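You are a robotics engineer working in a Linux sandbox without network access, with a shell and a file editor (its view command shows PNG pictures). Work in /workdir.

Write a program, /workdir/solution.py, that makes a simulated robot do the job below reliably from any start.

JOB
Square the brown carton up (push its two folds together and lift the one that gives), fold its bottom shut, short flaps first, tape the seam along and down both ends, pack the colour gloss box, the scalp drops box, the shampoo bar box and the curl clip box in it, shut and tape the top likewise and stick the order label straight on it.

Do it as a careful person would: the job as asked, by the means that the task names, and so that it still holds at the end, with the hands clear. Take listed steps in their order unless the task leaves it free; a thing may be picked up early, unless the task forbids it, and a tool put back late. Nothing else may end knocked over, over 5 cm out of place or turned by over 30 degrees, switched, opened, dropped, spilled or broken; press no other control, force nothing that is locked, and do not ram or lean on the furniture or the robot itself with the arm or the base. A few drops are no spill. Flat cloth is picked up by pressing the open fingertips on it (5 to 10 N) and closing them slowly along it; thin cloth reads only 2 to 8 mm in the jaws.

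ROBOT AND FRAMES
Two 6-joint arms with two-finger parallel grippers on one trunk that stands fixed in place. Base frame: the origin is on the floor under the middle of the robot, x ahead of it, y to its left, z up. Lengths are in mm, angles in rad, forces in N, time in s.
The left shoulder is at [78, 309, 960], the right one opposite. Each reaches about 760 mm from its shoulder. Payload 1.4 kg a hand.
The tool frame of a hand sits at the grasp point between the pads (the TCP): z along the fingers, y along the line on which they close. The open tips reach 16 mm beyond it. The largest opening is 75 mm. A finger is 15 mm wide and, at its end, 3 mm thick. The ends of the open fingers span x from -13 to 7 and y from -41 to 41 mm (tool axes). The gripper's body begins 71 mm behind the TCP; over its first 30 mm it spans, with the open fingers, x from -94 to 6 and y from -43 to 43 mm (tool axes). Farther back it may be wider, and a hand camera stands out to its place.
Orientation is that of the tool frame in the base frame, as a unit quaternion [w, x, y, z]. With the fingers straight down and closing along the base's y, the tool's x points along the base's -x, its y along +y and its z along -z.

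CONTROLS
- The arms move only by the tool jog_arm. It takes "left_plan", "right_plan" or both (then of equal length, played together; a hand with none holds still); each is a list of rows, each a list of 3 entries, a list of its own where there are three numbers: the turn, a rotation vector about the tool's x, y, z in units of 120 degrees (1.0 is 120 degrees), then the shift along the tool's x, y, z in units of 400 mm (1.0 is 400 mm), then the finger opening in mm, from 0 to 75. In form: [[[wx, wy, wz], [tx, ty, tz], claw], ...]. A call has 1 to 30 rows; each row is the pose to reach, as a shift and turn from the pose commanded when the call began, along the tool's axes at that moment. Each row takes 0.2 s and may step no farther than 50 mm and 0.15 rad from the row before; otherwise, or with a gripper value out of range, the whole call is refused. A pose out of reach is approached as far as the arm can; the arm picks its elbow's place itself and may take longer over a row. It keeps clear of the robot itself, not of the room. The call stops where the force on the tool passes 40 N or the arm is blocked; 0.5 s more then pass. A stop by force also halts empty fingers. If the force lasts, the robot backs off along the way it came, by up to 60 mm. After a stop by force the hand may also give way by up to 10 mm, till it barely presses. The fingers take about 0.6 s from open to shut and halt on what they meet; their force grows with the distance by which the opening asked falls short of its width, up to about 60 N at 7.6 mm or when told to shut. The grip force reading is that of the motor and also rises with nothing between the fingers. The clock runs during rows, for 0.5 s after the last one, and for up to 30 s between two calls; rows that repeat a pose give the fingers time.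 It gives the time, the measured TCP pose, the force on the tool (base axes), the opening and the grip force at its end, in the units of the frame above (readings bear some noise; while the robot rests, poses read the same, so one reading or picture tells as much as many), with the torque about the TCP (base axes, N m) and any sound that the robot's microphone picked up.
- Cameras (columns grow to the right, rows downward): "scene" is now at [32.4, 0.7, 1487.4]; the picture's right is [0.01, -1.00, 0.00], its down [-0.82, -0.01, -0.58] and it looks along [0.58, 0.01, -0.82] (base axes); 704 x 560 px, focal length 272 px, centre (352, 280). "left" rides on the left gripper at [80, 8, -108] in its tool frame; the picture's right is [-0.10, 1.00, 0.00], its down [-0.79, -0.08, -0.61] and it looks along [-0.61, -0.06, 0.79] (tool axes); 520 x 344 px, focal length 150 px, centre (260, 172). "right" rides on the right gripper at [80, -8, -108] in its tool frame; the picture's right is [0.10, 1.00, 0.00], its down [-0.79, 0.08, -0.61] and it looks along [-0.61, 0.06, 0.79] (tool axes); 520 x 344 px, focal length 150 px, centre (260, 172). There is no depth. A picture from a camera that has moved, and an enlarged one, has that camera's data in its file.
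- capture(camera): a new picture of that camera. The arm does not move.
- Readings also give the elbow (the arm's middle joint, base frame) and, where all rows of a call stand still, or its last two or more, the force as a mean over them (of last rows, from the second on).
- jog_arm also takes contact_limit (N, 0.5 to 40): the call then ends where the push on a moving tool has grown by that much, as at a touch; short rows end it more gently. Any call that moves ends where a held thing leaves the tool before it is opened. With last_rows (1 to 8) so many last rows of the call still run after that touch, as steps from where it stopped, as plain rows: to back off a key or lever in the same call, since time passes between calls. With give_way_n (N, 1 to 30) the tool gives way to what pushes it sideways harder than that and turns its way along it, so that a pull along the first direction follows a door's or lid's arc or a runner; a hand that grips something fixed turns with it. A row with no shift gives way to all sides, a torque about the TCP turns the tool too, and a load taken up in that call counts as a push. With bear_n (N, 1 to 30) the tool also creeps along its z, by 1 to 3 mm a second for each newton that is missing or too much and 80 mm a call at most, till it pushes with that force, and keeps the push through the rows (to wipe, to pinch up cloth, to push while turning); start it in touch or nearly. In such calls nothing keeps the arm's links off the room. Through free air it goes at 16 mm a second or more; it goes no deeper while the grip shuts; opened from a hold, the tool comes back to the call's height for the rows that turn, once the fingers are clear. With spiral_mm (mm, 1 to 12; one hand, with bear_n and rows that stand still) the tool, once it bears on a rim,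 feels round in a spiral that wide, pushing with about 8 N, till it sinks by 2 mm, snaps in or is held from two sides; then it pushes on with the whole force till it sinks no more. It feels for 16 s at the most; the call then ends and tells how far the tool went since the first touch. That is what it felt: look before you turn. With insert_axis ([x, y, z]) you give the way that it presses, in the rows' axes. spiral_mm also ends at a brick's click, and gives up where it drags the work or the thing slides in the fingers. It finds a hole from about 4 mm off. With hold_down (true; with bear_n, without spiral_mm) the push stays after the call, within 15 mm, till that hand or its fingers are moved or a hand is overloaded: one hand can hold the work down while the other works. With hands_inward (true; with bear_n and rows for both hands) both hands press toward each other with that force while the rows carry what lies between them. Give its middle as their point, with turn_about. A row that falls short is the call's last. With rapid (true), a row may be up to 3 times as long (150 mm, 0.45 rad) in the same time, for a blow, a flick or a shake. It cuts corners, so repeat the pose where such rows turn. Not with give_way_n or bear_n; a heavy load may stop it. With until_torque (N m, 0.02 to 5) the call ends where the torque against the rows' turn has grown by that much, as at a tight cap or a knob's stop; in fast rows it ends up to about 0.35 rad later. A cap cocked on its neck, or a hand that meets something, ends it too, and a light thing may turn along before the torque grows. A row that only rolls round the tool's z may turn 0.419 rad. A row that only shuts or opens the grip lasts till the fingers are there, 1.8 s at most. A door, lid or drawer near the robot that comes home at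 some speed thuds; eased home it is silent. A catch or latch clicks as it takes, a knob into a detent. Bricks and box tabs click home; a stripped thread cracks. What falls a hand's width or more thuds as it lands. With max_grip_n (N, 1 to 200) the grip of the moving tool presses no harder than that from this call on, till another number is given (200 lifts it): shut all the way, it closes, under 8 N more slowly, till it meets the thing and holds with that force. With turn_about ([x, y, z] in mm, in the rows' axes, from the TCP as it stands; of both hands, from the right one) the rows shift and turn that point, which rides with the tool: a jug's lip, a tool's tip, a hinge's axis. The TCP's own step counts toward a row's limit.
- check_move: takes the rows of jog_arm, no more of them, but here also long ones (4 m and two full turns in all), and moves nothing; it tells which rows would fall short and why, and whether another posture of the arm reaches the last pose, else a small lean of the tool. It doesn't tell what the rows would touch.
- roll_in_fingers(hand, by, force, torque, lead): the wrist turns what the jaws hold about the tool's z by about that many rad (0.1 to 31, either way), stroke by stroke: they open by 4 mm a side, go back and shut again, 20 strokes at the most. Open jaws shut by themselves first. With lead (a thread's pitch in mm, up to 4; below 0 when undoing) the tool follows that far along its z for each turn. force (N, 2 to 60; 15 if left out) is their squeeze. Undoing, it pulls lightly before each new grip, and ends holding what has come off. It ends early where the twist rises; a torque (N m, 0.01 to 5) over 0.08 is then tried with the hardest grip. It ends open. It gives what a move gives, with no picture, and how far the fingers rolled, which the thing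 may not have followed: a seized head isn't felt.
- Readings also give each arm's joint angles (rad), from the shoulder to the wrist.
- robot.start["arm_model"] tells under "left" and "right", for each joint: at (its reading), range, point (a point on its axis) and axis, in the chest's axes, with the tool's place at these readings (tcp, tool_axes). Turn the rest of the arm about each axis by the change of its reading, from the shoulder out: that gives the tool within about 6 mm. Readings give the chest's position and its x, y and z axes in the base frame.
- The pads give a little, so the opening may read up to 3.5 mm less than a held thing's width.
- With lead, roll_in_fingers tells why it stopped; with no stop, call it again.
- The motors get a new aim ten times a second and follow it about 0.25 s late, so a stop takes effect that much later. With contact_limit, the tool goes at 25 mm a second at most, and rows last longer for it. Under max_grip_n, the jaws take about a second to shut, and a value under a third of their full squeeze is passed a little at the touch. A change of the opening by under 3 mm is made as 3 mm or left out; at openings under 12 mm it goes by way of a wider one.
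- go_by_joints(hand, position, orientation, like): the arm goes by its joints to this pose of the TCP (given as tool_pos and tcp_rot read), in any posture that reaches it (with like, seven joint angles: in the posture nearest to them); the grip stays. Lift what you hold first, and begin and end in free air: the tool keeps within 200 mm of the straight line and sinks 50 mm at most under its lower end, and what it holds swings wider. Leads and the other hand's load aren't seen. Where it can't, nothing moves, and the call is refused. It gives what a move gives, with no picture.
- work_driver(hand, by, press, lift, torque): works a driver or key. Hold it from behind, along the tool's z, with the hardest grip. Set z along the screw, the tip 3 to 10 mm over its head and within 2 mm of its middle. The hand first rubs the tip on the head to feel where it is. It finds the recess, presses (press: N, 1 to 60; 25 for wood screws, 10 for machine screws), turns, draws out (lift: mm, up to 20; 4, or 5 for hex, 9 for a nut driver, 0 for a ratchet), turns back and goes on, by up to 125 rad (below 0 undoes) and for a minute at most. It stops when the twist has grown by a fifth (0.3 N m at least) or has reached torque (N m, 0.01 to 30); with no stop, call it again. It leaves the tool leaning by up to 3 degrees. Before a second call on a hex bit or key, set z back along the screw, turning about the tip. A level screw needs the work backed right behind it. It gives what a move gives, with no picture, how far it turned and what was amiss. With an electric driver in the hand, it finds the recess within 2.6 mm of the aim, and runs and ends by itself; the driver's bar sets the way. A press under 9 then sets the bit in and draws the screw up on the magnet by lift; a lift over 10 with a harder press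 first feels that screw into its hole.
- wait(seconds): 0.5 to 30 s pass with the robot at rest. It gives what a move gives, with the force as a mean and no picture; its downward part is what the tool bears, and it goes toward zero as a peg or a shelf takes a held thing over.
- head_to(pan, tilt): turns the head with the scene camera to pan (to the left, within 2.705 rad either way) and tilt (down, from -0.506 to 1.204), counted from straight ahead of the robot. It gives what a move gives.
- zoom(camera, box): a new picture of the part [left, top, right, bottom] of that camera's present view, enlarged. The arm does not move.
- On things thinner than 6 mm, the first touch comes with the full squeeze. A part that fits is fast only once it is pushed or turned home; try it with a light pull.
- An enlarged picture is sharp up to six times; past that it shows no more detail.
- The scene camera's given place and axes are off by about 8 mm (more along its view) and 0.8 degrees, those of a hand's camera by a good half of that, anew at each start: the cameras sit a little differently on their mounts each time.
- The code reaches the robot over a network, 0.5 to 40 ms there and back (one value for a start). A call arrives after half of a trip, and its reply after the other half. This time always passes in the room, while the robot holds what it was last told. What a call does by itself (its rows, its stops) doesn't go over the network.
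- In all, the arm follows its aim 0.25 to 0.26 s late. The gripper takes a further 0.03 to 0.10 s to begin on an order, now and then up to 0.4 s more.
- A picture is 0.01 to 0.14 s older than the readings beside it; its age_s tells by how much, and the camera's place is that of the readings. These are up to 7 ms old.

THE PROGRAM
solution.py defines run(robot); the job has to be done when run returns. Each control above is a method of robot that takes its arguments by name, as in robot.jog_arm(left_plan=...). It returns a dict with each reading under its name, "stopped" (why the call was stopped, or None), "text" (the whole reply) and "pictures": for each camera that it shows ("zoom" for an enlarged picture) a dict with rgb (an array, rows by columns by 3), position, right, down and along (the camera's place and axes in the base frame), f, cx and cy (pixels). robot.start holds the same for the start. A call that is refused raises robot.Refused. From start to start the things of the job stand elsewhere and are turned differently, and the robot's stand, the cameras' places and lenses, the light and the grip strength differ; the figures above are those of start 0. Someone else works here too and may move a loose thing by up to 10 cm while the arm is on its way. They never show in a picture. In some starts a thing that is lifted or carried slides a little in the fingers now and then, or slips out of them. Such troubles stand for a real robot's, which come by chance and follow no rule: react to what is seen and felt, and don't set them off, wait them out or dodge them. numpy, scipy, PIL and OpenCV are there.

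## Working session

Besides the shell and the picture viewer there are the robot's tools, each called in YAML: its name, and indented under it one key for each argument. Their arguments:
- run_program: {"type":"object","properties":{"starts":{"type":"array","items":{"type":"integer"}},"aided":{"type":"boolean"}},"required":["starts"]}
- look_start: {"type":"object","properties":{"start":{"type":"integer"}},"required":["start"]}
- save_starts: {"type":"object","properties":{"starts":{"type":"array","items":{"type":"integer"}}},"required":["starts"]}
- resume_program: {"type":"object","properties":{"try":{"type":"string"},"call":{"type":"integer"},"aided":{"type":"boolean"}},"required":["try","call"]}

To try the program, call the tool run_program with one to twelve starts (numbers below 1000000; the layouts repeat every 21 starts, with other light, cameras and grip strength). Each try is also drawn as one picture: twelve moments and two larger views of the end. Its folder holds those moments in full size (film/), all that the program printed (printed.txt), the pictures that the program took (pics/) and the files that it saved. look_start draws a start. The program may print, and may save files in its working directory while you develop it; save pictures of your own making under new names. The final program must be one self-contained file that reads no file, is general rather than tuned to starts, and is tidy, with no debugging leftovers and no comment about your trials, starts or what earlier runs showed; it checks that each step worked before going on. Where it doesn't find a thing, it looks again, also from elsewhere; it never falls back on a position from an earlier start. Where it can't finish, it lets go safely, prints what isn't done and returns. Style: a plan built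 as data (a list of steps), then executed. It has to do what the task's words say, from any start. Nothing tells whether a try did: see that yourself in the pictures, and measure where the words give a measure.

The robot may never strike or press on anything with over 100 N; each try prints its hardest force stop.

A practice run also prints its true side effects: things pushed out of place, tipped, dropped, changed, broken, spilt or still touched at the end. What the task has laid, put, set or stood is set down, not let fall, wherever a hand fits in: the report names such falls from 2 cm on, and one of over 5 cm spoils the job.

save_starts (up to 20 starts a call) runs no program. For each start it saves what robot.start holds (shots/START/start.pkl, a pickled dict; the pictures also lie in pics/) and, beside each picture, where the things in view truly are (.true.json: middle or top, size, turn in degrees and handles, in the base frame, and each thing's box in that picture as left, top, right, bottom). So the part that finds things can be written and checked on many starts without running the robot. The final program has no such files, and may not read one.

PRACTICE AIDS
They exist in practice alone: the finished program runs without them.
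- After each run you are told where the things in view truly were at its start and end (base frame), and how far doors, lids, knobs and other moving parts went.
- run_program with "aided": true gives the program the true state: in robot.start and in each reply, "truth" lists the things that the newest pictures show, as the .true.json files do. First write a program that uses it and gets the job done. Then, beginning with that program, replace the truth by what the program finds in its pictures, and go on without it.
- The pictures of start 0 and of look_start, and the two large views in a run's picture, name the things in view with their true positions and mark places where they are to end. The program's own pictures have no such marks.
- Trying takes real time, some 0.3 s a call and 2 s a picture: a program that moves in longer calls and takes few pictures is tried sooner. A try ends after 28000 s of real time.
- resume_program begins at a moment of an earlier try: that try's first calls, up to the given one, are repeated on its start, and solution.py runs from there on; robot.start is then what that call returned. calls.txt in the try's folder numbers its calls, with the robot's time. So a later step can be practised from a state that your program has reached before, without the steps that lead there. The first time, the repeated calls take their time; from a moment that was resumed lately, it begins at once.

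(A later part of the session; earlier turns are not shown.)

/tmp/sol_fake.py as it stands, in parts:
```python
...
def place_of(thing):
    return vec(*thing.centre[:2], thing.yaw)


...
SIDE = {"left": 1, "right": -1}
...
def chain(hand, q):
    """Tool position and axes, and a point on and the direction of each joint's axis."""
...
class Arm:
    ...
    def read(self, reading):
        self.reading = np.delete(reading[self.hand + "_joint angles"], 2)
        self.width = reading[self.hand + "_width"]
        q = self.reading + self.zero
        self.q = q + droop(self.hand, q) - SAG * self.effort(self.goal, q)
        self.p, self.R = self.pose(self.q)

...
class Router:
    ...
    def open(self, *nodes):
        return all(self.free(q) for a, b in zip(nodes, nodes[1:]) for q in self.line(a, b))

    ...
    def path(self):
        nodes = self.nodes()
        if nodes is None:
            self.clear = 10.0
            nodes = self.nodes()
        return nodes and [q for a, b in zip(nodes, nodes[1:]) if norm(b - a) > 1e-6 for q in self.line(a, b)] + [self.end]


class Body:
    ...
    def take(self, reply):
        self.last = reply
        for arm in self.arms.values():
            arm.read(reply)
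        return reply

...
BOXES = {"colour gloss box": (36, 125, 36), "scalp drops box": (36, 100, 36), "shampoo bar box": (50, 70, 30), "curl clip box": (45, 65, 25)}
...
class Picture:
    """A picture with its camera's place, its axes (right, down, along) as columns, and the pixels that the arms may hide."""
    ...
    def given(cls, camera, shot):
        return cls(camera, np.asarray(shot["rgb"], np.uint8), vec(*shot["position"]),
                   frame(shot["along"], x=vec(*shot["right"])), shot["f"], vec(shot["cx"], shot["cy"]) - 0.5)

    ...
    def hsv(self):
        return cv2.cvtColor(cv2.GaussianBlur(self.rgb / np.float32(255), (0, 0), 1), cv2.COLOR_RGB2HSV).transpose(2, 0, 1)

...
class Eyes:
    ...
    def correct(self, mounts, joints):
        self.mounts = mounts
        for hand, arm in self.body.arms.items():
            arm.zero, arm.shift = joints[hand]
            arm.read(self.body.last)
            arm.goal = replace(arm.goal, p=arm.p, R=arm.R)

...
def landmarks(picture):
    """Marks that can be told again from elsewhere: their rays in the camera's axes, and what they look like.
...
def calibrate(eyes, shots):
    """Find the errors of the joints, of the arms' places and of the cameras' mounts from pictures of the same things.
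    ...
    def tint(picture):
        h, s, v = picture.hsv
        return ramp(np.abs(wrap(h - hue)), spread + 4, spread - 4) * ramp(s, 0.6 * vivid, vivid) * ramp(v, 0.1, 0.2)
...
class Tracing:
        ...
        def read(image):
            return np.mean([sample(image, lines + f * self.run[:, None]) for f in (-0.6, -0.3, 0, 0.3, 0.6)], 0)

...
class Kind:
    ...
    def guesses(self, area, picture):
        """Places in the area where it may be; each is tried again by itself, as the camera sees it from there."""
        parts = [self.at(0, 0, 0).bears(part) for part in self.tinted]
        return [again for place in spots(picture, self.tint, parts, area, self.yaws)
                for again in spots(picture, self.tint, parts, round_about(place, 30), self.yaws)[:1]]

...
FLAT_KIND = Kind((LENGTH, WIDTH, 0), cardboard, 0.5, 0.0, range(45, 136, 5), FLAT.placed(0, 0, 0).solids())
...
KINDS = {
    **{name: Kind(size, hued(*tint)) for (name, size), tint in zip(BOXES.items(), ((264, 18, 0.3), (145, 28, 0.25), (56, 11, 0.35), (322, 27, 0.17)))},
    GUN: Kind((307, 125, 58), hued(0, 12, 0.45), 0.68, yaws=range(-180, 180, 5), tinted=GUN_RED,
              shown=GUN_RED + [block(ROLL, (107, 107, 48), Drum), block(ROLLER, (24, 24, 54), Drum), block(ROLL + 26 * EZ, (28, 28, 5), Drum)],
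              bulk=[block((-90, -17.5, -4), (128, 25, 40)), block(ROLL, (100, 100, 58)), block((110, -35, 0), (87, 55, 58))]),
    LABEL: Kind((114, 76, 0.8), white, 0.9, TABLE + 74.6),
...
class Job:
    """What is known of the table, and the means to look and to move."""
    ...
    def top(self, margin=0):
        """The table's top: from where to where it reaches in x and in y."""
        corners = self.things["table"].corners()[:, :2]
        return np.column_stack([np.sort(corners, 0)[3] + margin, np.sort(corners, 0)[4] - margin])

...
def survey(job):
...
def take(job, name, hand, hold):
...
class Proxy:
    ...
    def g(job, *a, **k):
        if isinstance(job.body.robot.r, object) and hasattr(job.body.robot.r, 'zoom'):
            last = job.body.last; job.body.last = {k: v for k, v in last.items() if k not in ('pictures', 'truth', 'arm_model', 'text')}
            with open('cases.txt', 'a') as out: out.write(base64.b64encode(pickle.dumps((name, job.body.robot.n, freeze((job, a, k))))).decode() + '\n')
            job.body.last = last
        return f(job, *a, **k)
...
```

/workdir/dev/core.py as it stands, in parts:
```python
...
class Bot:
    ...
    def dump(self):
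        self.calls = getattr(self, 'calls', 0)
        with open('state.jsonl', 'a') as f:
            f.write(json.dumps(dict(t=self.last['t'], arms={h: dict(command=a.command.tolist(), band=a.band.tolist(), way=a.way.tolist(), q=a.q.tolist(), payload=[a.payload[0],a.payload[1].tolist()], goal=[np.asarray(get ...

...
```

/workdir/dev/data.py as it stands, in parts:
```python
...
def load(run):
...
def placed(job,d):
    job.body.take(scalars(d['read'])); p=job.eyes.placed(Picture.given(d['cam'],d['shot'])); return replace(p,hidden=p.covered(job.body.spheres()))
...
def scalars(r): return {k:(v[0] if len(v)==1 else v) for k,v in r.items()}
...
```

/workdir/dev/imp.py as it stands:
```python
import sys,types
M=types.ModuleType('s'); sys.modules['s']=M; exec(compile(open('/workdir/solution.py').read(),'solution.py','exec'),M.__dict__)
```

```bash
cd /workdir && cat src/40_eyes.py src/45_fit.py
```

```text
# ---------------------------------------------------------------- the cameras

@dataclass
class Picture:
    """A picture with its camera's place, its axes (right, down, along) as columns, and the pixels that the arms may hide."""
    camera: str
    rgb: np.ndarray
    p: np.ndarray
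    R: np.ndarray
    f: float
    c: np.ndarray
    hidden: np.ndarray = None

    @classmethod
    def given(cls, camera, shot):
        return cls(camera, np.asarray(shot["rgb"], np.uint8), vec(*shot["position"]),
                   frame(shot["along"], x=vec(*shot["right"])), shot["f"], vec(shot["cx"], shot["cy"]) - 0.5)

    @property
    def size(self):
        return np.array(self.rgb.shape[1::-1])

    @cached_property
    def hsv(self):
        return cv2.cvtColor(cv2.GaussianBlur(self.rgb / np.float32(255), (0, 0), 1), cv2.COLOR_RGB2HSV).transpose(2, 0, 1)

    @cached_property
    def tones(self):
        """Brightness and, magnified, two colour differences, all as ratios."""
        logs = np.log(cv2.GaussianBlur(self.rgb.astype(np.float32), (0, 0), 0.7) + 25)
        return logs @ np.float32([(0.33, 2, 0.5), (0.33, -2, 0.5), (0.33, 0, -1)])

    def depth(self, points):
        return (points - self.p) @ self.R[:, 2]

    def pixels(self, points):
        d = (points - self.p) @ self.R
        return self.c + self.f * d[..., :2] / np.maximum(d[..., 2:], 1)

    def beyond(self, pixels):
        """Points far out on the rays through these pixels."""
        return self.p + 3000 * ((pixels - self.c) / self.f @ self.R[:, :2].T + self.R[:, 2])

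    def covered(self, spheres):
        """The pixels in which any of the spheres shows."""
        mask = np.zeros(self.rgb.shape[:2], np.uint8)
        ring = np.array([heading(a) for a in range(0, 360, 30)])
        for *centre, radius in spheres:
            if self.depth(vec(*centre)) > radius + 2:
                rim = centre + radius * ring @ frame(centre - self.p, y=self.R[:, 1]).T
                cv2.fillConvexPoly(mask, np.clip(self.pixels(rim), -9999, 9999).astype(np.int32), 1)
        return mask > 0


class Eyes:
    """Takes pictures and tells where they were truly taken from."""

    def __init__(self, body):
        self.body = body
        self.whole = {camera: Picture.given(camera, shot) for camera, shot in body.robot.start["pictures"].items()}
        self.mounts = {"scene": (ZERO, np.eye(3))}
        for hand, arm in body.arms.items():
            p, R = chain(hand, arm.reading)[:2]
            self.mounts[hand] = (self.whole[hand].p - p) @ R, R.T @ self.whole[hand].R

    def placed(self, picture):
        bearer = self.body.arms.get(picture.camera, self.whole["scene"])
        offset, axes = self.mounts[picture.camera]
        return replace(picture, p=bearer.p + bearer.R @ offset, R=bearer.R @ axes)

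    def correct(self, mounts, joints):
        self.mounts = mounts
        for hand, arm in self.body.arms.items():
            arm.zero, arm.shift = joints[hand]
            arm.read(self.body.last)
            arm.goal = replace(arm.goal, p=arm.p, R=arm.R)

    def turn_head(self, pan, tilt):
        self.body.take(self.body.robot.head_to(pan=pan, tilt=tilt))
        self.whole["scene"] = Picture.given("scene", self.body.robot.capture(camera="scene")["pictures"]["scene"])

    def look(self, camera, target=None, span=None):
        """A new picture: the whole view, or one so many mm wide round the target."""
        if camera in SIDE:
            self.body.wait(0.5)
        if target is None:
            shot = self.body.robot.capture(camera=camera)["pictures"][camera]
        else:
            whole = self.placed(self.whole[camera])
            half = whole.size / 2 * np.clip(span * whole.f / max(whole.depth(target), 1) / whole.size[0], 1 / 6, 1)
            middle = np.clip(whole.pixels(target), half, whole.size - half)
            box = np.r_[middle - half, middle + half].round().astype(int).tolist()
            shot = self.body.robot.zoom(camera=camera, box=box)["pictures"]["zoom"]
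        picture = self.placed(Picture.given(camera, shot))
        return replace(picture, hidden=picture.covered(self.body.spheres()))


def sample(image, pixels):
    return cv2.remap(image, pixels.astype(np.float32), None, cv2.INTER_LINEAR, borderMode=cv2.BORDER_REPLICATE)


def landmarks(picture):
    """Marks that can be told again from elsewhere: their rays in the camera's axes, and what they look like.

    They are sought in a stereographic copy, where a wide lens does not stretch them.
    """
    scale = 2 * picture.f * (1.0 if picture.camera == "scene" else 2.2)
    rim = (np.array(list(product((0, 0.5, 1), repeat=2))) * picture.size - picture.c) / picture.f
    rim = scale * rim / (1 + np.sqrt(1 + (rim**2).sum(1, keepdims=True)))

    def rays(xy):
        s = (xy + rim.min(0)) / scale
        n = (s**2).sum(-1, keepdims=True)
        return np.concatenate([2 * s, 1 - n], -1) / (1 + n)

    grid = rays(np.stack(np.meshgrid(*map(np.arange, np.ptp(rim, axis=0))), -1))
    source = (grid[..., :2] / grid[..., 2:] * picture.f + picture.c).astype(np.float32)
    grey = cv2.remap(cv2.cvtColor(picture.rgb, cv2.COLOR_RGB2GRAY), source, None, cv2.INTER_CUBIC)
    mask = cv2.erode(cv2.remap(255 * (~picture.hidden).astype(np.uint8), source, None, cv2.INTER_NEAREST), np.ones((9, 9), np.uint8))
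    marks, looks = cv2.SIFT_create(2500, contrastThreshold=0.02, enable_precise_upscale=True).detectAndCompute(grey, mask)
    if looks is None:
        return np.empty((0, 3)), np.empty((0, 128), np.float32)
    return rays(np.array([mark.pt for mark in marks])), np.sqrt(looks / looks.sum(1, keepdims=True))


def skew(p, ray, other_p, other_ray):
    """By what angle two rays miss each other."""
    base = (other_p - p) / np.linalg.norm(other_p - p, axis=-1, keepdims=True)
    normal, other_normal = np.cross(base, ray), np.cross(base, other_ray)
    return (normal * other_ray).sum(-1) / np.sqrt((normal**2 + other_normal**2).sum(-1) + 1e-4)


def pair_up(pictures, marks):
    """The marks seen in two pictures from different places: the two pictures' numbers and the two rays."""
    pairs = []
    for a, b in combinations(range(len(pictures)), 2):
        if norm(pictures[a].p - pictures[b].p) < 60 or min(len(marks[a][0]), len(marks[b][0])) < 8:
            continue
        unlike = 1 - marks[a][1] @ marks[b][1].T
        i, j = np.arange(len(unlike)), unlike.argmin(1)
        best, second = np.partition(unlike, 1, axis=1)[:, :2].T
        rays, other_rays = marks[a][0], marks[b][0][j]
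        good = (unlike.argmin(0)[j] == i) & (best < 0.6 * second) & (best < 0.12)
        good &= np.abs(skew(pictures[a].p, rays @ pictures[a].R.T, pictures[b].p, other_rays @ pictures[b].R.T)) < 0.17
        if good.sum() >= 8:
            pairs.append((np.full(good.sum(), a), np.full(good.sum(), b), rays[good], other_rays[good]))
    if not pairs:
        raise Failed("the cameras show nothing in common")
    return [np.concatenate(part) for part in zip(*pairs)]


def adjust(poses, doubt, pairs):
    """The errors, each about as large as its doubt, for which the cameras' poses make the pairs of rays meet; and how many then do."""
    a, b, rays, other_rays = pairs
    x = np.zeros(len(doubt))
    columns = np.hstack([6 * a[:, None] + np.arange(6), 6 * b[:, None] + np.arange(6)]).ravel()
    for slack in (0.08, 0.05, 0.03, 0.015, 0.008, 0.004, 0.003, 0.002, 0.002, 0.002):
        p, R = poses(x * doubt)
        nudged = [poses((x + 0.01 * step) * doubt) for step in np.eye(len(x))]
        motion = np.array([np.hstack([p2 - p, rotvec(R2 @ R.transpose(0, 2, 1))]).ravel() for p2, R2 in nudged]).T / 0.01
        u, v = np.einsum("nij,nj->ni", R[a], rays), np.einsum("nij,nj->ni", R[b], other_rays)
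        miss = skew(p[a], u, p[b], v)
        by_shift = [(skew(p[a] + 1e-3 * axis, u, p[b], v) - miss) / 1e-3 for axis in np.eye(3)]
        by_turn = [(skew(p[a], u + 1e-6 * np.cross(axis, u), p[b], v) - miss) / 1e-6 for axis in np.eye(3)]
        by_other_turn = [(skew(p[a], u, p[b], v + 1e-6 * np.cross(axis, v)) - miss) / 1e-6 for axis in np.eye(3)]
        weight = 1 / (1 + (miss / slack)**2) / slack / 3
        slopes = np.column_stack(by_shift + by_turn + [-s for s in by_shift] + by_other_turn) * weight[:, None]
        J = sparse.csr_matrix((slopes.ravel(), columns, np.arange(0, slopes.size + 1, 12)), shape=(len(miss), 6 * len(p)))
        x -= np.linalg.solve(motion.T @ (J.T @ J).toarray() @ motion + np.eye(len(x)), motion.T @ (J.T @ (miss * weight)) + x)
    met = np.abs(miss) < 0.004
    return x * doubt, np.bincount(np.r_[a[met], b[met]], minlength=len(p))


def calibrate(eyes, shots):
    """Find the errors of the joints, of the arms' places and of the cameras' mounts from pictures of the same things.

    Each shot is a picture, the joint readings of the arm that took it, and its landmarks. It gives the pictures with their true places.
    """
    arms, pictures = eyes.body.arms, [picture for picture, _, _ in shots]
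    mount_doubt, arm_doubt = vec(3, 3, 3, 0.007, 0.007, 0.007), vec(0.012, 0.012, 0.012, 0.05, 0.04, 0.04, 10, 10, 6)
    doubt = np.r_[2 * mount_doubt, mount_doubt, mount_doubt, arm_doubt, arm_doubt]

    def errors(x):
        parts = np.split(x, (6, 12, 18, 27))
        mounts = {camera: (eyes.mounts[camera][0] + e[:3], turned(e[3:]) @ eyes.mounts[camera][1]) for camera, e in zip(("scene", *SIDE), parts)}
        return mounts, {hand: (arms[hand].zero + e[:6], arms[hand].shift + e[6:]) for hand, e in zip(SIDE, parts[3:])}

    def poses(x):
        mounts, joints = errors(x)
        out = []
        for picture, reading, _ in shots:
            p, R = eyes.whole["scene"].p, eyes.whole["scene"].R
            if picture.camera in SIDE:
                zero, shift = joints[picture.camera]
                p, R = chain(picture.camera, reading + zero + droop(picture.camera, reading))[:2]
                p = p + shift
            out.append((p + R @ mounts[picture.camera][0], R @ mounts[picture.camera][1]))
        return [np.array(part) for part in zip(*out)]

    x, met = adjust(poses, doubt, pair_up(pictures, [marks for _, _, marks in shots]))
    log('met', met)
    if min(sum(count > 40 for count, picture in zip(met, pictures) if picture.camera == hand) for hand in SIDE) < 7:
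        raise Failed("the cameras do not agree")
    placed = [replace(picture, p=p, R=R) for picture, p, R in zip(pictures, *poses(x))]
    eyes.correct(*errors(x))
    return placed




# ---------------------------------------------------------------- finding things in pictures

def ramp(value, low, high):
    return np.clip((value - low) / (high - low), 0, 1).astype(np.float32)


def hued(hue, spread, vivid):
    """Tells for each pixel, from 0 to 1, how well it has this hue and at least this saturation."""
    def tint(picture):
        h, s, v = picture.hsv
        return ramp(np.abs(wrap(h - hue)), spread + 4, spread - 4) * ramp(s, 0.6 * vivid, vivid) * ramp(v, 0.1, 0.2)
    return tint


def cardboard(picture):
    """Board is yellower and lighter than the other browns in view."""
    h, s, v = picture.hsv
    brown = hued(31, 19, 0.25)(picture) * ramp(s, 0.75, 0.65)
    shade = h + 12 * np.log(v + 0.02)
    middle = np.percentile(shade[brown > 0.5], (20, 97)).mean() if (brown > 0.5).any() else 0
    return brown * ramp(shade, middle - 5, middle + 5)


def white(picture):
    h, s, v = picture.hsv
    return ramp(s, 0.25, 0.15) * ramp(v, 0.45, 0.6)


def round_about(place, reach):
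    return np.column_stack([place[:2] - reach, place[:2] + reach])


def spots(picture, tint, parts, area, yaws):
    """Places on the table (x, y, yaw), the best first, where these parts, given about the origin,
    would cover what has this tint and leave bare what is round them."""
    height = np.mean([part.centre[2] for part in parts])
    eye = picture.p - vec(*np.mean(area, 1), 0)
    radius = max(np.linalg.norm(part.corners() - height * EZ, axis=1).max() for part in parts) * 1.4
    cell = max(3.0, radius / 60)
    half = int(radius / cell) + 6
    grid = np.stack(np.meshgrid(*(np.arange(low - half * cell, high + half * cell, cell) for low, high in area), [height], indexing="ij"), -1)[:, :, 0]
    pixels = picture.pixels(grid)
    plan = sample(tint(picture) * ~picture.hidden, pixels) * ((pixels >= 0) & (pixels < picture.size)).all(-1)
    rays = 3 * np.stack(np.meshgrid(*[cell * np.arange(-half, half + 1)] * 2, [height], indexing="ij"), -1).reshape(-1, 3) - 2 * eye
    matches = []
    for yaw in yaws:
        inside = np.any([part.hides(eye @ rot(EZ, yaw), rays @ rot(EZ, yaw)) for part in parts], 0).reshape(2 * half + 1, -1)
        ring = ndimage.binary_dilation(inside, iterations=5) & ~inside
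        matches.append(cv2.filter2D(plan, -1, inside / inside.sum() - ring / ring.sum())[half:-half, half:-half])
    match, turn, grid = np.max(matches, 0), np.argmax(matches, 0), grid[half:-half, half:-half, :2]
    enough, places = max(0.6 * match.max(), 0.12), []
    while match.max() >= enough and len(places) < 6:
        best = np.unravel_index(match.argmax(), match.shape)
        places.append(vec(*grid[best], yaws[turn[best]]))
        match[np.linalg.norm(grid - grid[best], axis=-1) < 80] = 0
    return places


def edge_marks(picture, solids, others, spacing):
    """Pieces of the solids' edges that are open to the camera: each one's solid, its middle in that solid's axes and in space, and its run."""
    marks = []
    for k, solid in enumerate(solids):
        for a, b in solid.edges(picture.p):
            count = int(norm(b - a) / spacing + 0.7)
            middles = [a + (i + 0.5) / count * (b - a) for i in range(count)]
            marks += [(k, *middle, *solid.at(*middle), *(solid.axes @ (b - a) / count)) for middle in middles]
    marks = np.array(marks).reshape(-1, 10)
    marks = marks[(picture.depth(marks[:, 4:7]) > 40) & ~np.any([solid.hides(picture.p, marks[:, 4:7]) for solid in solids + others], 0)]
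    return marks[:, 0].astype(int), *np.split(marks[:, 1:], 3, axis=1)


def edge_like(contrast):
    return contrast**2 / (contrast**2 + 0.08**2)


def edge_maps(picture):
    """For twelve directions, by how much more each pixel looks like an edge that runs so than like one across it."""
    (by_row, by_column), blur = np.gradient(picture.tones, axis=(0, 1)), max(picture.f / 140, 2)
    maps = np.array([edge_like(2 * np.linalg.norm(by_row * cos(a) - by_column * sin(a), axis=2)) for a in range(0, 180, 15)], np.float32)
    maps = np.array([cv2.GaussianBlur(cv2.dilate(plane, np.ones((int(blur) | 1,) * 2)), (0, 0), blur / 2) for plane in maps - np.roll(maps, 6, axis=0)])
    return np.pad(((maps - 0.12) * ~picture.hidden)[:, 1:-1, 1:-1], ((0, 0), (1, 1), (1, 1)))


def sweep(picture, maps, solids, others, middle, reach, twists):
    """The shift (x, y) of up to reach and the twist about middle with which the solids' edges best lie on the picture's."""
    _, _, points, runs = edge_marks(picture, solids, others, 16)
    shifts, found = np.array(grid((-reach, reach + 1, 6), (-reach, reach + 1, 6), (0, 1))), []
    for twist in twists:
        at, run = middle + (points - middle) @ rot(EZ, twist).T, runs @ rot(EZ, twist).T
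        ways = np.arctan2(*(picture.pixels(at + run) - picture.pixels(at)).T[::-1]) * 12 / np.pi
        column, row = np.clip(picture.pixels(shifts[:, None] + at) + 0.5, 0, picture.size - 1).astype(int).T
        scores = maps[ways.round().astype(int)[:, None] % 12, row, column].sum(0)
        found.append((scores.max(), vec(*shifts[scores.argmax(), :2], twist)))
    return max(found, key=lambda pair: pair[0])[1]


class Tracing:
    """The edges of some solids that a picture should show, and how much like an edge it looks across each, within so many mm."""

    def __init__(self, picture, solids, others, tint, reach):
        self.picture = picture
        scale = picture.f / max(picture.depth(np.mean([solid.centre for solid in solids], 0)), 80)
        owner, local, points, runs = edge_marks(picture, solids, others, max(4.0, 6 / scale))
        at, run = picture.pixels(points), picture.pixels(points + runs / 2) - picture.pixels(points - runs / 2)
        length = np.linalg.norm(run, axis=1)
        column, row = np.clip(at, 0, picture.size - 1).astype(int).T
        shown = (length > 1.5) & ((at > 3) & (at < picture.size - 4)).all(1) & ~picture.hidden[row, column]
        self.owner, self.local, self.at, self.run = owner[shown], local[shown], at[shown], run[shown]
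        self.normal = (run[shown] / length[shown, None]) @ [(0, 1), (-1, 0)]
        self.span = int(reach * scale) + 3
        self.profiles = self.across(solids, tint, max(0.6, scale * reach / 12)) if shown.any() else np.zeros((0, 2 * self.span + 1))

    def points(self, solids):
        centres, axes = (np.array([getattr(solid, k) for solid in solids])[self.owner] for k in ("centre", "axes"))
        return centres + np.einsum("nij,nj->ni", axes, self.local)

    def across(self, solids, tint, blur):
        picture = self.picture
        lines = self.at[:, None] + np.arange(-self.span - 1, self.span + 2)[:, None] * self.normal[:, None]

        def read(image):
            return np.mean([sample(image, lines + f * self.run[:, None]) for f in (-0.6, -0.3, 0, 0.3, 0.6)], 0)

        tones = read(picture.tones)
        contrast = np.linalg.norm(tones[:, 2:] - tones[:, :-2], axis=2)
        profiles = edge_like(contrast) * (0.6 + 0.4 * contrast / ndimage.maximum_filter1d(contrast + 1e-6, 7, axis=1))
        if tint is not None:
            beside = [picture.beyond(self.at + side * 2 * self.normal) for side in (1, -1)]
            inward = np.subtract(*(np.any([solid.hides(picture.p, rays) for solid in solids], 0).astype(float) for rays in beside))
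            step = ndimage.gaussian_filter1d(read(tint(picture))[:, 1:-1], 1.5 * blur + 0.5, axis=1, order=1) * 2.5 * (1.5 * blur + 0.5)
            profiles = profiles + inward[:, None] * step
        return ndimage.gaussian_filter1d(profiles, blur, axis=1)

    def offsets(self, solids):
        """How far, in pixels, the edges of these solids lie from the marked ones."""
        return ((self.picture.pixels(self.points(solids)) - self.at) * self.normal).sum(1)

    def scores(self, offsets):
        place = np.clip(offsets + self.span, 0, 2 * self.span - 1e-6)
        low, rows = place.astype(int), np.arange(len(self.owner))
        return self.profiles[rows, low] * (1 - place + low) + self.profiles[rows, low + 1] * (place - low)


def fit(shape, guess, doubt, pictures, others=(), tint=None, reaches=(30, 10, 4)):
    """The values, within some of their doubt of the guess, for which the edges of shape's solids lie on edges in the pictures.

    It also gives how well they then do, about 0.2 where there is nothing and over 0.5 where the thing is.
    """
    rng, x, doubt = np.random.default_rng(0), np.zeros(len(guess)), vec(*doubt)
    for reach in reaches:
        tracings = [Tracing(picture, shape(guess + x * doubt), list(others), tint, reach) for picture in pictures]
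        nudged = [shape(guess + (x + 0.01 * step) * doubt) for step in np.eye(len(x))]
        slopes = [np.array([tracing.offsets(solids) / 0.01 for solids in nudged]) for tracing in tracings]
        spread = np.minimum(1.5, 0.6 / (np.hstack([np.abs(slope) / tracing.span for slope, tracing in zip(slopes, tracings)]).max(1, initial=1e-6)))
        best = np.zeros(len(x))
        for size in np.geomspace(1, 0.04, 22):
            trials = best + size * spread * rng.normal(size=(160, len(x))) * (rng.random((160, len(x))) < rng.random((160, 1))**2 + 1 / len(x))
            trials[0] = best
            score = sum(tracing.scores(trials @ slope).sum(1) for slope, tracing in zip(slopes, tracings))
            best = trials[np.argmax(score - 0.5 * ((x + trials)**2).sum(1))]
        x = x + best
    scores = np.concatenate([tracing.scores(best @ slope) for slope, tracing in zip(slopes, tracings)])
    return guess + x * doubt, float(scores.sum() / (len(scores) + 10))


def block(centre, size, kind=Solid, axes=np.eye(3)):
    return kind(vec(*centre), axes, vec(*size))


@dataclass
class Kind:
    """What a thing looks like, and how well its edges must fit for it to count as seen.

    Its parts are given in its own axes: those that show, those that have its tint, and those that take room.
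    """
    size: tuple
    tint: callable = None
    sure: float = 0.8
    foot: float = TABLE
    yaws: range = range(-90, 90, 5)
    shown: list = None
    tinted: list = None
    bulk: list = None

    def __post_init__(self):
        self.shown = self.shown or [block(ZERO, self.size)]
        self.tinted, self.bulk = self.tinted or self.shown, self.bulk or self.shown

    def at(self, x, y, yaw, rise=0.0):
        return standing(x, y, self.foot + rise, yaw, self.size)

    def parts(self, place):
        return [self.at(*place).bears(part) for part in self.shown]

    def guesses(self, area, picture):
        """Places in the area where it may be; each is tried again by itself, as the camera sees it from there."""
        parts = [self.at(0, 0, 0).bears(part) for part in self.tinted]
        return [again for place in spots(picture, self.tint, parts, area, self.yaws)
                for again in spots(picture, self.tint, parts, round_about(place, 30), self.yaws)[:1]]

    def confirm(self, place, pictures, others):
        """Its place (x, y, yaw, and if given its rise) near this one, as the pictures show it; None if it is not there."""
        place, score = fit(self.parts, place, (6, 6, 3, 4)[:len(place)], pictures, others, self.tint, (14, 7, 3))
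        log('   confirm', place, round(score, 2))
        return place if score > self.sure else None

    def seek(self, area, pictures, others):
        """Its place in this area of the first picture; None if it is not there."""
        reach, guesses = np.clip(max(self.size) / 6, 20, 60), self.guesses(area, pictures[0])
        for starts in (guesses, [place + vec(0, 0, turn * self.yaws.step) for place in guesses[:2] for turn in (-12, -6, 6, 12, 18)]):
            rough = [fit(self.parts, place, (reach / 2, reach / 2, 2 * self.yaws.step), pictures[:1] + pictures[1::3], others, self.tint, (reach, reach / 3, 6))
                     for place in starts]
            found = self.confirm(max(rough, key=lambda pair: pair[1])[0], pictures, others) if rough else None
            if found is not None:
                return found
        return None


FLAT = Carton(ZERO, np.column_stack([EY, EZ, EX]), 2.0)
FLAT_KIND = Kind((LENGTH, WIDTH, 0), cardboard, 0.5, 0.0, range(45, 136, 5), FLAT.placed(0, 0, 0).solids())
GUN_RED = [block((-90, -17.5, -1), (128, 25, 22)), block(ROLL + 24 * EZ, (75, 75, 1), Drum)]
EASEL = block((-29, 0, 0), (2, 420, 297), axes=rot(EY, 27))
KINDS = {
    **{name: Kind(size, hued(*tint)) for (name, size), tint in zip(BOXES.items(), ((264, 18, 0.3), (145, 28, 0.25), (56, 11, 0.35), (322, 27, 0.17)))},
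    GUN: Kind((307, 125, 58), hued(0, 12, 0.45), 0.68, yaws=range(-180, 180, 5), tinted=GUN_RED,
              shown=GUN_RED + [block(ROLL, (107, 107, 48), Drum), block(ROLLER, (24, 24, 54), Drum), block(ROLL + 26 * EZ, (28, 28, 5), Drum)],
              bulk=[block((-90, -17.5, -4), (128, 25, 40)), block(ROLL, (100, 100, 58)), block((110, -35, 0), (87, 55, 58))]),
    LABEL: Kind((114, 76, 0.8), white, 0.9, TABLE + 74.6),
    "label feeder": Kind((118, 120, 75)),
    "leaflet": Kind((193, 420, 265), white, 0.8, yaws=range(-30, 31, 3), shown=[EASEL], tinted=[block((-45, 0, -125), (110, 430, 2))],
                    bulk=[replace(EASEL, size=vec(8, 420, 297)), block((67, 0, 0), (60, 420, 265))]),
    "table": Kind((700, 1200, 25), hued(27, 13, 0.38), 0.45, TABLE - 25, range(-2, 3))}


def kind_for(name, thing):
    """A box looks as its present size has it, whichever face it lies on."""
    return Kind(tuple(thing.size), KINDS[name].tint) if name in BOXES else KINDS[name]
```

```bash
cd /workdir && ls runs/089_start28/pics | head -40 | tr '\n' ' '; ls runs/089_start28/pics | wc -l; cat dev/cases.py | head -60; ls dev; cat dev/last.sh
```

```text
000_left.json 000_left.png 000_right.json 000_right.png 000_scene.json 000_scene.png 006_scene.json 006_scene.png 007_zoom.json 007_zoom.png 008_zoom.json 008_zoom.png 009_zoom.json 009_zoom.png 014_left.json 014_left.png 019_left.json 019_left.png 024_left.json 024_left.png 029_left.json 029_left.png 034_left.json 034_left.png 040_left.json 040_left.png 045_left.json 045_left.png 051_left.json 051_left.png 056_left.json 056_left.png 061_left.json 061_left.png 070_right.json 070_right.png 075_right.json 075_right.png 081_right.json 081_right.png 206
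"""Replay of recorded perception cases: for name, n, job, args, kw, shots in cases(run)"""
exec(open('/workdir/dev/data.py').read())
import base64
def cases(run, which=None):
    D = load(run)
    for line in open(rundir(run) + '/cases.txt'):
        name, n, frozen = pickle.loads(base64.b64decode(line))
        if which and name != which: continue
        job, a, k = thaw(frozen)
        yield name, n, job, a, k, [d for d in D if d['n'] > n]
all.sh
cal.py
cal12.pkl
cal2.py
cal3.py
cal4.py
cal5.py
cal6.py
cal7.py
cases.py
core.py
cset.py
data.py
design.py
e1.py
e10.py
e11.py
e12.py
e13.py
e13b.py
e14.py
e2.py
e3.py
e4.py
e5.py
e6.py
e7.py
e8.py
e9.py
fake.py
fit.py
harness.py
ik.py
imp.py
kin.py
last.sh
lay.py
layouts.py
lg.sh
lib0.py
mk.sh
mont.py
reach.py
reach2.py
replay.py
sub.py
sum.sh
vis.py
x0.py
x1.py
x10.py
x11.py
x12.py
x13.py
x14.py
x15.py
x16.py
x17.py
x18.py
x19.py
x2.py
x20.py
x21.py
x22.py
x23.py
x24.py
x3.py
x4.py
x5.py
x6.py
x7.py
x8.py
x9.py
xlabel.py
xlay.py
xp.py
#!/bin/bash
# usage: last.sh ncols scale [first count] ; montage of zooms of last run
d=$(ls -d /workdir/runs/*/ | tail -1); [ -n "$RUN" ] && d=/workdir/runs/$RUN/
python3 - "$d" "$@" <<'PY'
import sys,glob,os
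from PIL import Image, ImageDraw
d=sys.argv[1]; n=int(sys.argv[2]); s=float(sys.argv[3])
fs=sorted(glob.glob(d+'pics/*zoom.png'))
if len(sys.argv)>4:
    a=int(sys.argv[4]); fs=fs[a:]
    if len(sys.argv)>5: fs=fs[:int(sys.argv[5])]
w=int(704*s); h=max(int(w*Image.open(f).height/Image.open(f).width) for f in fs)
W=Image.new('RGB',(w*n,h*((len(fs)+n-1)//n)))
for j,f in enumerate(fs):
    im=Image.open(f).convert("RGB"); im=im.rotate(180) if im.width==520 and os.environ.get("FLIP") else im; im=im.resize((w,int(im.height*w/im.width)),Image.LANCZOS); ImageDraw.Draw(im).text((3,3),f.split('/')[-1][:-9],fill=(0,255,255))
    W.paste(im,(w*(j%n),h*(j//n)))
W.save('/workdir/v/a.png'); print(d,len(fs))
PY
```

```bash
cd /workdir && cat dev/data.py | head -50; ls runs/089_start28/pics/*scene.png runs/089_start32/pics/*scene.png | head -20; python3 -c "
from PIL import Image
import glob
a=[sorted(glob.glob(f'runs/089_start{k}/pics/*scene.png'))[2] for k in (28,32)]
W=Image.new('RGB',(1408,560))
for i,f in enumerate(a): W.paste(Image.open(f),(704*i,0))
W.save('v/a.png'); print(a)"
```

```text
exec(open('/workdir/dev/imp.py').read())
from s import *
import json,glob,time,pickle,os,sys
from PIL import Image
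def rundir(run): return f"/workdir/runs/{run}" if os.path.isdir(f"/workdir/runs/{run}") else glob.glob(f"/workdir/runs/{run}*")[0]
def load(run):
    d=rundir(run)
    rows=[json.loads(l) for l in open(d+'/truth.jsonl')]
    fs=sorted(glob.glob(d+'/pics/*.png'),key=lambda f:int(os.path.basename(f).split('_')[0])); fs=[f for f in fs if not os.path.basename(f).startswith('000')]
    out=[]; k=len(fs)-1
    for r in rows[::-1]:
        want='zoom' if r['call']=='zoom' else r['args']['camera']
        while not fs[k].endswith(want+'.png'): k-=1
        f=fs[k]; k-=1
        j=json.load(open(f[:-4]+'.json')); j['rgb']=np.array(Image.open(f).convert('RGB'))
        out.append(dict(name=os.path.basename(f)[:-4],cam=r['args']['camera'],shot=j,read=r['read'],truth=r['truth'],n=r['n'],call=r['call']))
    return out[::-1]
class Still:
    def __init__(s,start): s.start=start
def start_of(run):
    d=rundir(run); P={}
    for c in ('scene','left','right'):
        j=json.load(open(f'{d}/pics/000_{c}.json')); j['rgb']=np.array(Image.open(f'{d}/pics/000_{c}.png').convert('RGB')); P[c]=j
    return P
def restore(run,step='cal'):
    import base64
    n,s=open(rundir(run)+f'/state_{step}.txt').read().split()
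    return thaw(pickle.loads(base64.b64decode(s))[2])
def placed(job,d):
    job.body.take(scalars(d['read'])); p=job.eyes.placed(Picture.given(d['cam'],d['shot'])); return replace(p,hidden=p.covered(job.body.spheres()))
def draw(im,pic,solids,col=(255,0,0),k=1):
    for s in solids:
        c=s.corners()
        if pic.depth(c).min()<20: continue
        u=(pic.pixels(c)+.5)*k-.5
        for bit in (1,2,4):
            for i in range(8):
                if not i&bit: cv2.line(im,tuple((u[i]*16).astype(int).tolist()),tuple((u[i|bit]*16).astype(int).tolist()),col,1,cv2.LINE_AA,4)
    return im
def sheet(ims,cols,name='a',w=None):
    w=w or 1500//cols; ims=[cv2.resize(i,(w,int(w*i.shape[0]/i.shape[1])),interpolation=cv2.INTER_AREA) for i in ims]; h=max(i.shape[0] for i in ims)
    W=np.zeros((h*((len(ims)+cols-1)//cols),w*cols,3),np.uint8)
    for k,i in enumerate(ims): W[k//cols*h:k//cols*h+i.shape[0],k%cols*w:(k%cols+1)*w]=i
    Image.fromarray(W).save(f'/workdir/v/{name}.png')
def scalars(r): return {k:(v[0] if len(v)==1 else v) for k,v in r.items()}
RUNS=['060_start0','061_start1','060_start2']+[f'061_start{k}' for k in range(3,14)]+['060_start20']

def traced(pic,solids,k=2,box=None,col=(0,255,255)):
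    im=cv2.resize(pic.rgb,None,fx=k,fy=k,interpolation=cv2.INTER_CUBIC); t=Tracing(pic,solids,[],None,3)
    for a,r in zip(t.at,t.run): cv2.line(im,tuple((((a-r/4+.5)*k-.5)*16).astype(int).tolist()),tuple((((a+r/4+.5)*k-.5)*16).astype(int).tolist()),col,1,cv2.LINE_AA,4)
runs/089_start28/pics/000_scene.png
runs/089_start28/pics/006_scene.png
runs/089_start28/pics/120_scene.png
runs/089_start28/pics/135_scene.png
runs/089_start28/pics/236_scene.png
runs/089_start28/pics/251_scene.png
runs/089_start28/pics/348_scene.png
runs/089_start28/pics/363_scene.png
runs/089_start28/pics/459_scene.png
runs/089_start32/pics/000_scene.png
runs/089_start32/pics/006_scene.png
runs/089_start32/pics/120_scene.png
runs/089_start32/pics/135_scene.png
runs/089_start32/pics/237_scene.png
runs/089_start32/pics/252_scene.png
runs/089_start32/pics/334_scene.png
runs/089_start32/pics/431_scene.png
['runs/089_start28/pics/120_scene.png', 'runs/089_start32/pics/120_scene.png']
```

View /workdir/v/a.png

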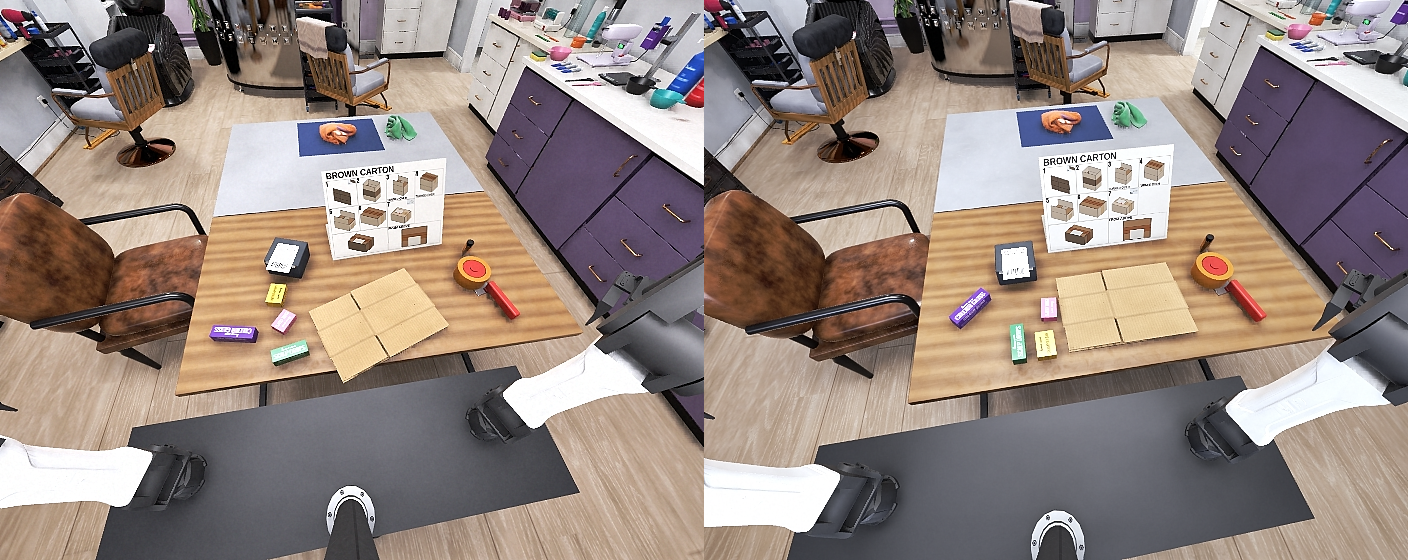

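```bash
cd /workdir && cat dev/imp.py dev/replay.py; head -c 600 runs/089_start28/truth.jsonl
```

```text
import sys,types
M=types.ModuleType('s'); sys.modules['s']=M; exec(compile(open('/workdir/solution.py').read(),'solution.py','exec'),M.__dict__)
"""survey() on the saved pictures of run 060/061; saves /workdir/v/lay/K.txt (state)"""
exec(open('/workdir/dev/data.py').read())
import base64
os.makedirs('/workdir/v/lay',exist_ok=True); os.chdir('/tmp')
for run in RUNS[int(sys.argv[1])::2]:
    D=load(run); job=restore(run,'cal'); t=time.time(); L=[]; M.log=lambda *a:L.append(a)
    job.things={}; job.carton=Carton(ZERO, np.column_stack([EY, EZ, EX]), 2.0); job.held=None; vars(job).pop('gun',None); last=job.body.last
    for h,a in job.body.arms.items():
        a.zero,a.shift=np.zeros(6),ZERO; d=D[4 if h=='left' else 14]; g=Picture.given(h,d['shot']); p,R=chain(h,np.delete(d['read'][h+'_joint angles'],2))[:2]; job.eyes.mounts[h]=((g.p-p)@R,R.T@g.R)
    job.eyes.mounts['scene']=(ZERO,np.eye(3))
    def look_round(job):
        shots=[]
        for d in D[1:24]:
            p=placed(job,d); shots.append((p,job.body.arms[p.camera].reading if p.camera in SIDE else None,landmarks(p)))
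        job.body.take(last); return calibrate(job.eyes,shots)
    M.look_round=look_round; job.eyes.look=lambda c:(lambda p:(job.body.take(last),p)[1])(placed(job,D[0]))
    try: survey(job)
    except Failed as e: print(run,e,L)
    del job.eyes.look
    T=json.load(open(rundir(run)+'/layout.json'))
    print(run,[l[1] for l in L if l[0]=='rises'],[l[2] for l in L if 'confirm' in l[0]],np.array([job.things[n].centre[:2]-T[n]['centre'][:2] for n in BOXES]).T.round(0).tolist(),round(time.time()-t),flush=True)
    open(f'/workdir/v/lay/{run[9:]}.txt','w').write('0 '+base64.b64encode(pickle.dumps(('survey',0,freeze(job)))).decode())
{"n": 5, "call": "capture", "args": {"camera": "scene"}, "read": {"left_tool_pos": [167.7, 559.4, 1012.8], "left_tcp_rot": [0.017, -0.501, 0.865, 0.013], "left_force": [-1.2, -6.3, -4.8], "left_torque": [0.13, 0.08, 0.09], "left_width": [75.0], "left_grasp_force": [0.2], "left_joint angles": [-1.159, 0.169, 0.0, 1.504, 1.426, 1.573, -0.108], "left_elbow": [86.0, 359.0, 1220.2], "right_tool_pos": [169.2, -558.4, 998.2], "right_tcp_rot": [0.003, 0.5, 0.866, 0.0], "right_force": [2.4, -3.2, 1.1], "right_torque": [0.0, 0.09, -0.09], "right_width": [75.0], "right_grasp_force": [0.0], "right_joint a
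```

```bash
cd /workdir && cat > dev/resurvey.py <<'EOF'
"""survey() again on the pictures that a run took: job, pictures = resurvey(run)"""
exec(open('/workdir/dev/data.py').read())
def resurvey(run, quiet=False):
    D=load(run)[:25]; cache=f'/tmp/rs_{run}.pkl'
    class R: pass
    r=R(); r.start=dict(scalars(D[0]['read']),pictures={'scene':D[0]['shot'],'left':D[4]['shot'],'right':D[14]['shot']})
    job=Job(r); last=job.body.last; L=[]; M.log=lambda *a:L.append(a)
    for h,a in job.body.arms.items():
        d=D[4 if h=='left' else 14]; g=Picture.given(h,d['shot']); p,Rr=chain(h,np.delete(d['read'][h+'_joint angles'],2))[:2]; job.eyes.mounts[h]=((g.p-p)@Rr,Rr.T@g.R)
    keep={}
    def look_round(job):
        if os.path.exists(cache):
            out,mounts,joints=pickle.load(open(cache,'rb')); job.eyes.correct(mounts,joints); return out
        shots=[]
        for d in D[1:24]:
            p=placed(job,d); shots.append((p,job.body.arms[p.camera].reading if p.camera in SIDE else None,landmarks(p)))
        job.body.take(last); out=calibrate(job.eyes,shots)
        pickle.dump((out,job.eyes.mounts,{h:(a.zero,a.shift) for h,a in job.body.arms.items()}),open(cache,'wb')); return out
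    M.look_round=look_round; job.eyes.look=lambda c,*a:(lambda p:(job.body.take(last),p)[1])(placed(job,D[24]))
    sl=M.__dict__.setdefault('_sl',M.set_level)
    def set_level(job,p): keep['p']=sl(job,p); return keep['p']
    M.set_level=set_level; err=None
    try: survey(job)
    except Failed as e: err=e
    T={t['name']:t for t in D[24]['truth'] or []}
    if not quiet: print(run,err,[l[2] for l in L if 'confirm' in l[0]],[(job.things[n].centre[:2]-T[n]['centre'][:2]).round().tolist() for n in BOXES if n in job.things and n in T],place_of(job.carton),flush=True)
    return job,keep.get('p')
if __name__=='__main__':
    os.chdir('/tmp')
    for run in sys.argv[1:]: resurvey(run)
EOF
cat > /tmp/t1.py <<'EOF'
__name__='x'
exec(open('/workdir/dev/resurvey.py').read()); os.chdir('/tmp')
ims=[]
for run,kind in ((sys.argv[1],KINDS['scalp drops box'] if '28' in sys.argv[1] else FLAT_KIND),):
    job,P=resurvey(run); p=P[0]
    print(job.top()); print(kind.guesses(job.top(),p), kind.guesses(job.top(40),p))
    t=(kind.tint(p)*255).astype(np.uint8); Image.fromarray(np.hstack([p.rgb[180:420,150:620],np.dstack([t]*3)[180:420,150:620]])).resize((1410,360)).save(f'/workdir/v/{run}.png')
    if '28' in run: print(p.hsv[:,345:360:3,280:305:4].round(2))
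EOF
(OMP_NUM_THREADS=1 python3 /tmp/t1.py 089_start28 &  OMP_NUM_THREADS=1 python3 /tmp/t1.py 089_start32; wait); python3 -c "
from PIL import Image
W=Image.new('RGB',(1410,720))
for i,k in enumerate((28,32)): W.paste(Image.open(f'/workdir/v/089_start{k}.png'),(0,360*i))
W.save('/workdir/v/a.png')"
```

```text
089_start28 the scalp drops box is not to be seen [0.76, 1.08, 1.26, 0.86, 1.09] [[10.0, -4.0]] [ 0.  0. 90.]
[[ 259.7  947.6]
 [-772.7  420.2]]
[] []
[[[ 34.6  67.1 128.1 151.2 156.6 157.2 155.6]
  [139.7 156.1 161.4 164.1 169.7 166.  164.1]
  [157.2 160.  165.7 167.9 166.8 160.4 152.7]
  [171.6 168.5 158.  159.  153.  126.8  90. ]
  [166.7 158.1 143.7 113.3  91.7  59.   31.2]]

 [[  0.3   0.2   0.2   0.2   0.2   0.2   0.2]
  [  0.2   0.1   0.1   0.1   0.    0.1   0.1]
  [  0.2   0.1   0.1   0.    0.1   0.1   0.1]
  [  0.1   0.1   0.1   0.1   0.2   0.2   0.3]
  [  0.1   0.1   0.2   0.2   0.3   0.2   0.3]]

 [[  0.8   0.7   0.8   0.9   0.9   0.9   0.9]
  [  0.9   0.9   0.9   0.9   1.    1.    1. ]
  [  0.9   0.9   1.    1.    1.    0.9   0.8]
  [  1.    1.    1.    0.9   0.7   0.4   0.3]
  [  1.    0.9   0.6   0.3   0.3   0.3   0.5]]]
089_start32 the carton is not to be seen [0.69, 1.03, 1.36, 0.92, 1.15, 1.02, 0.98, 1.17, 0.44, 0.36] [[-6.0, 0.0], [-7.0, 1.0], [-7.0, 2.0], [-7.0, 0.0]] [ 0.  0. 90.]
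[[ 243.2  939.1]
 [-868.7  328.9]]
[array([827.1, 143.4,  95. ]), array([ 785.8, -687.2,   95. ]), array([357.6, 164.1,  85. ]), array([ 527.9, -228. ,   85. ]), array([362.8, 241.4,  85. ]), array([ 367.9, -264.1,   90. ])] [array([825.8, 142.2,  95. ]), array([ 784.6, -688.4,   95. ]), array([356.4, 162.8,  85. ]), array([ 526.6, -229.3,   85. ]), array([ 366.7, -265.4,   90. ]), array([361.5, 240.2,  85. ])]
```

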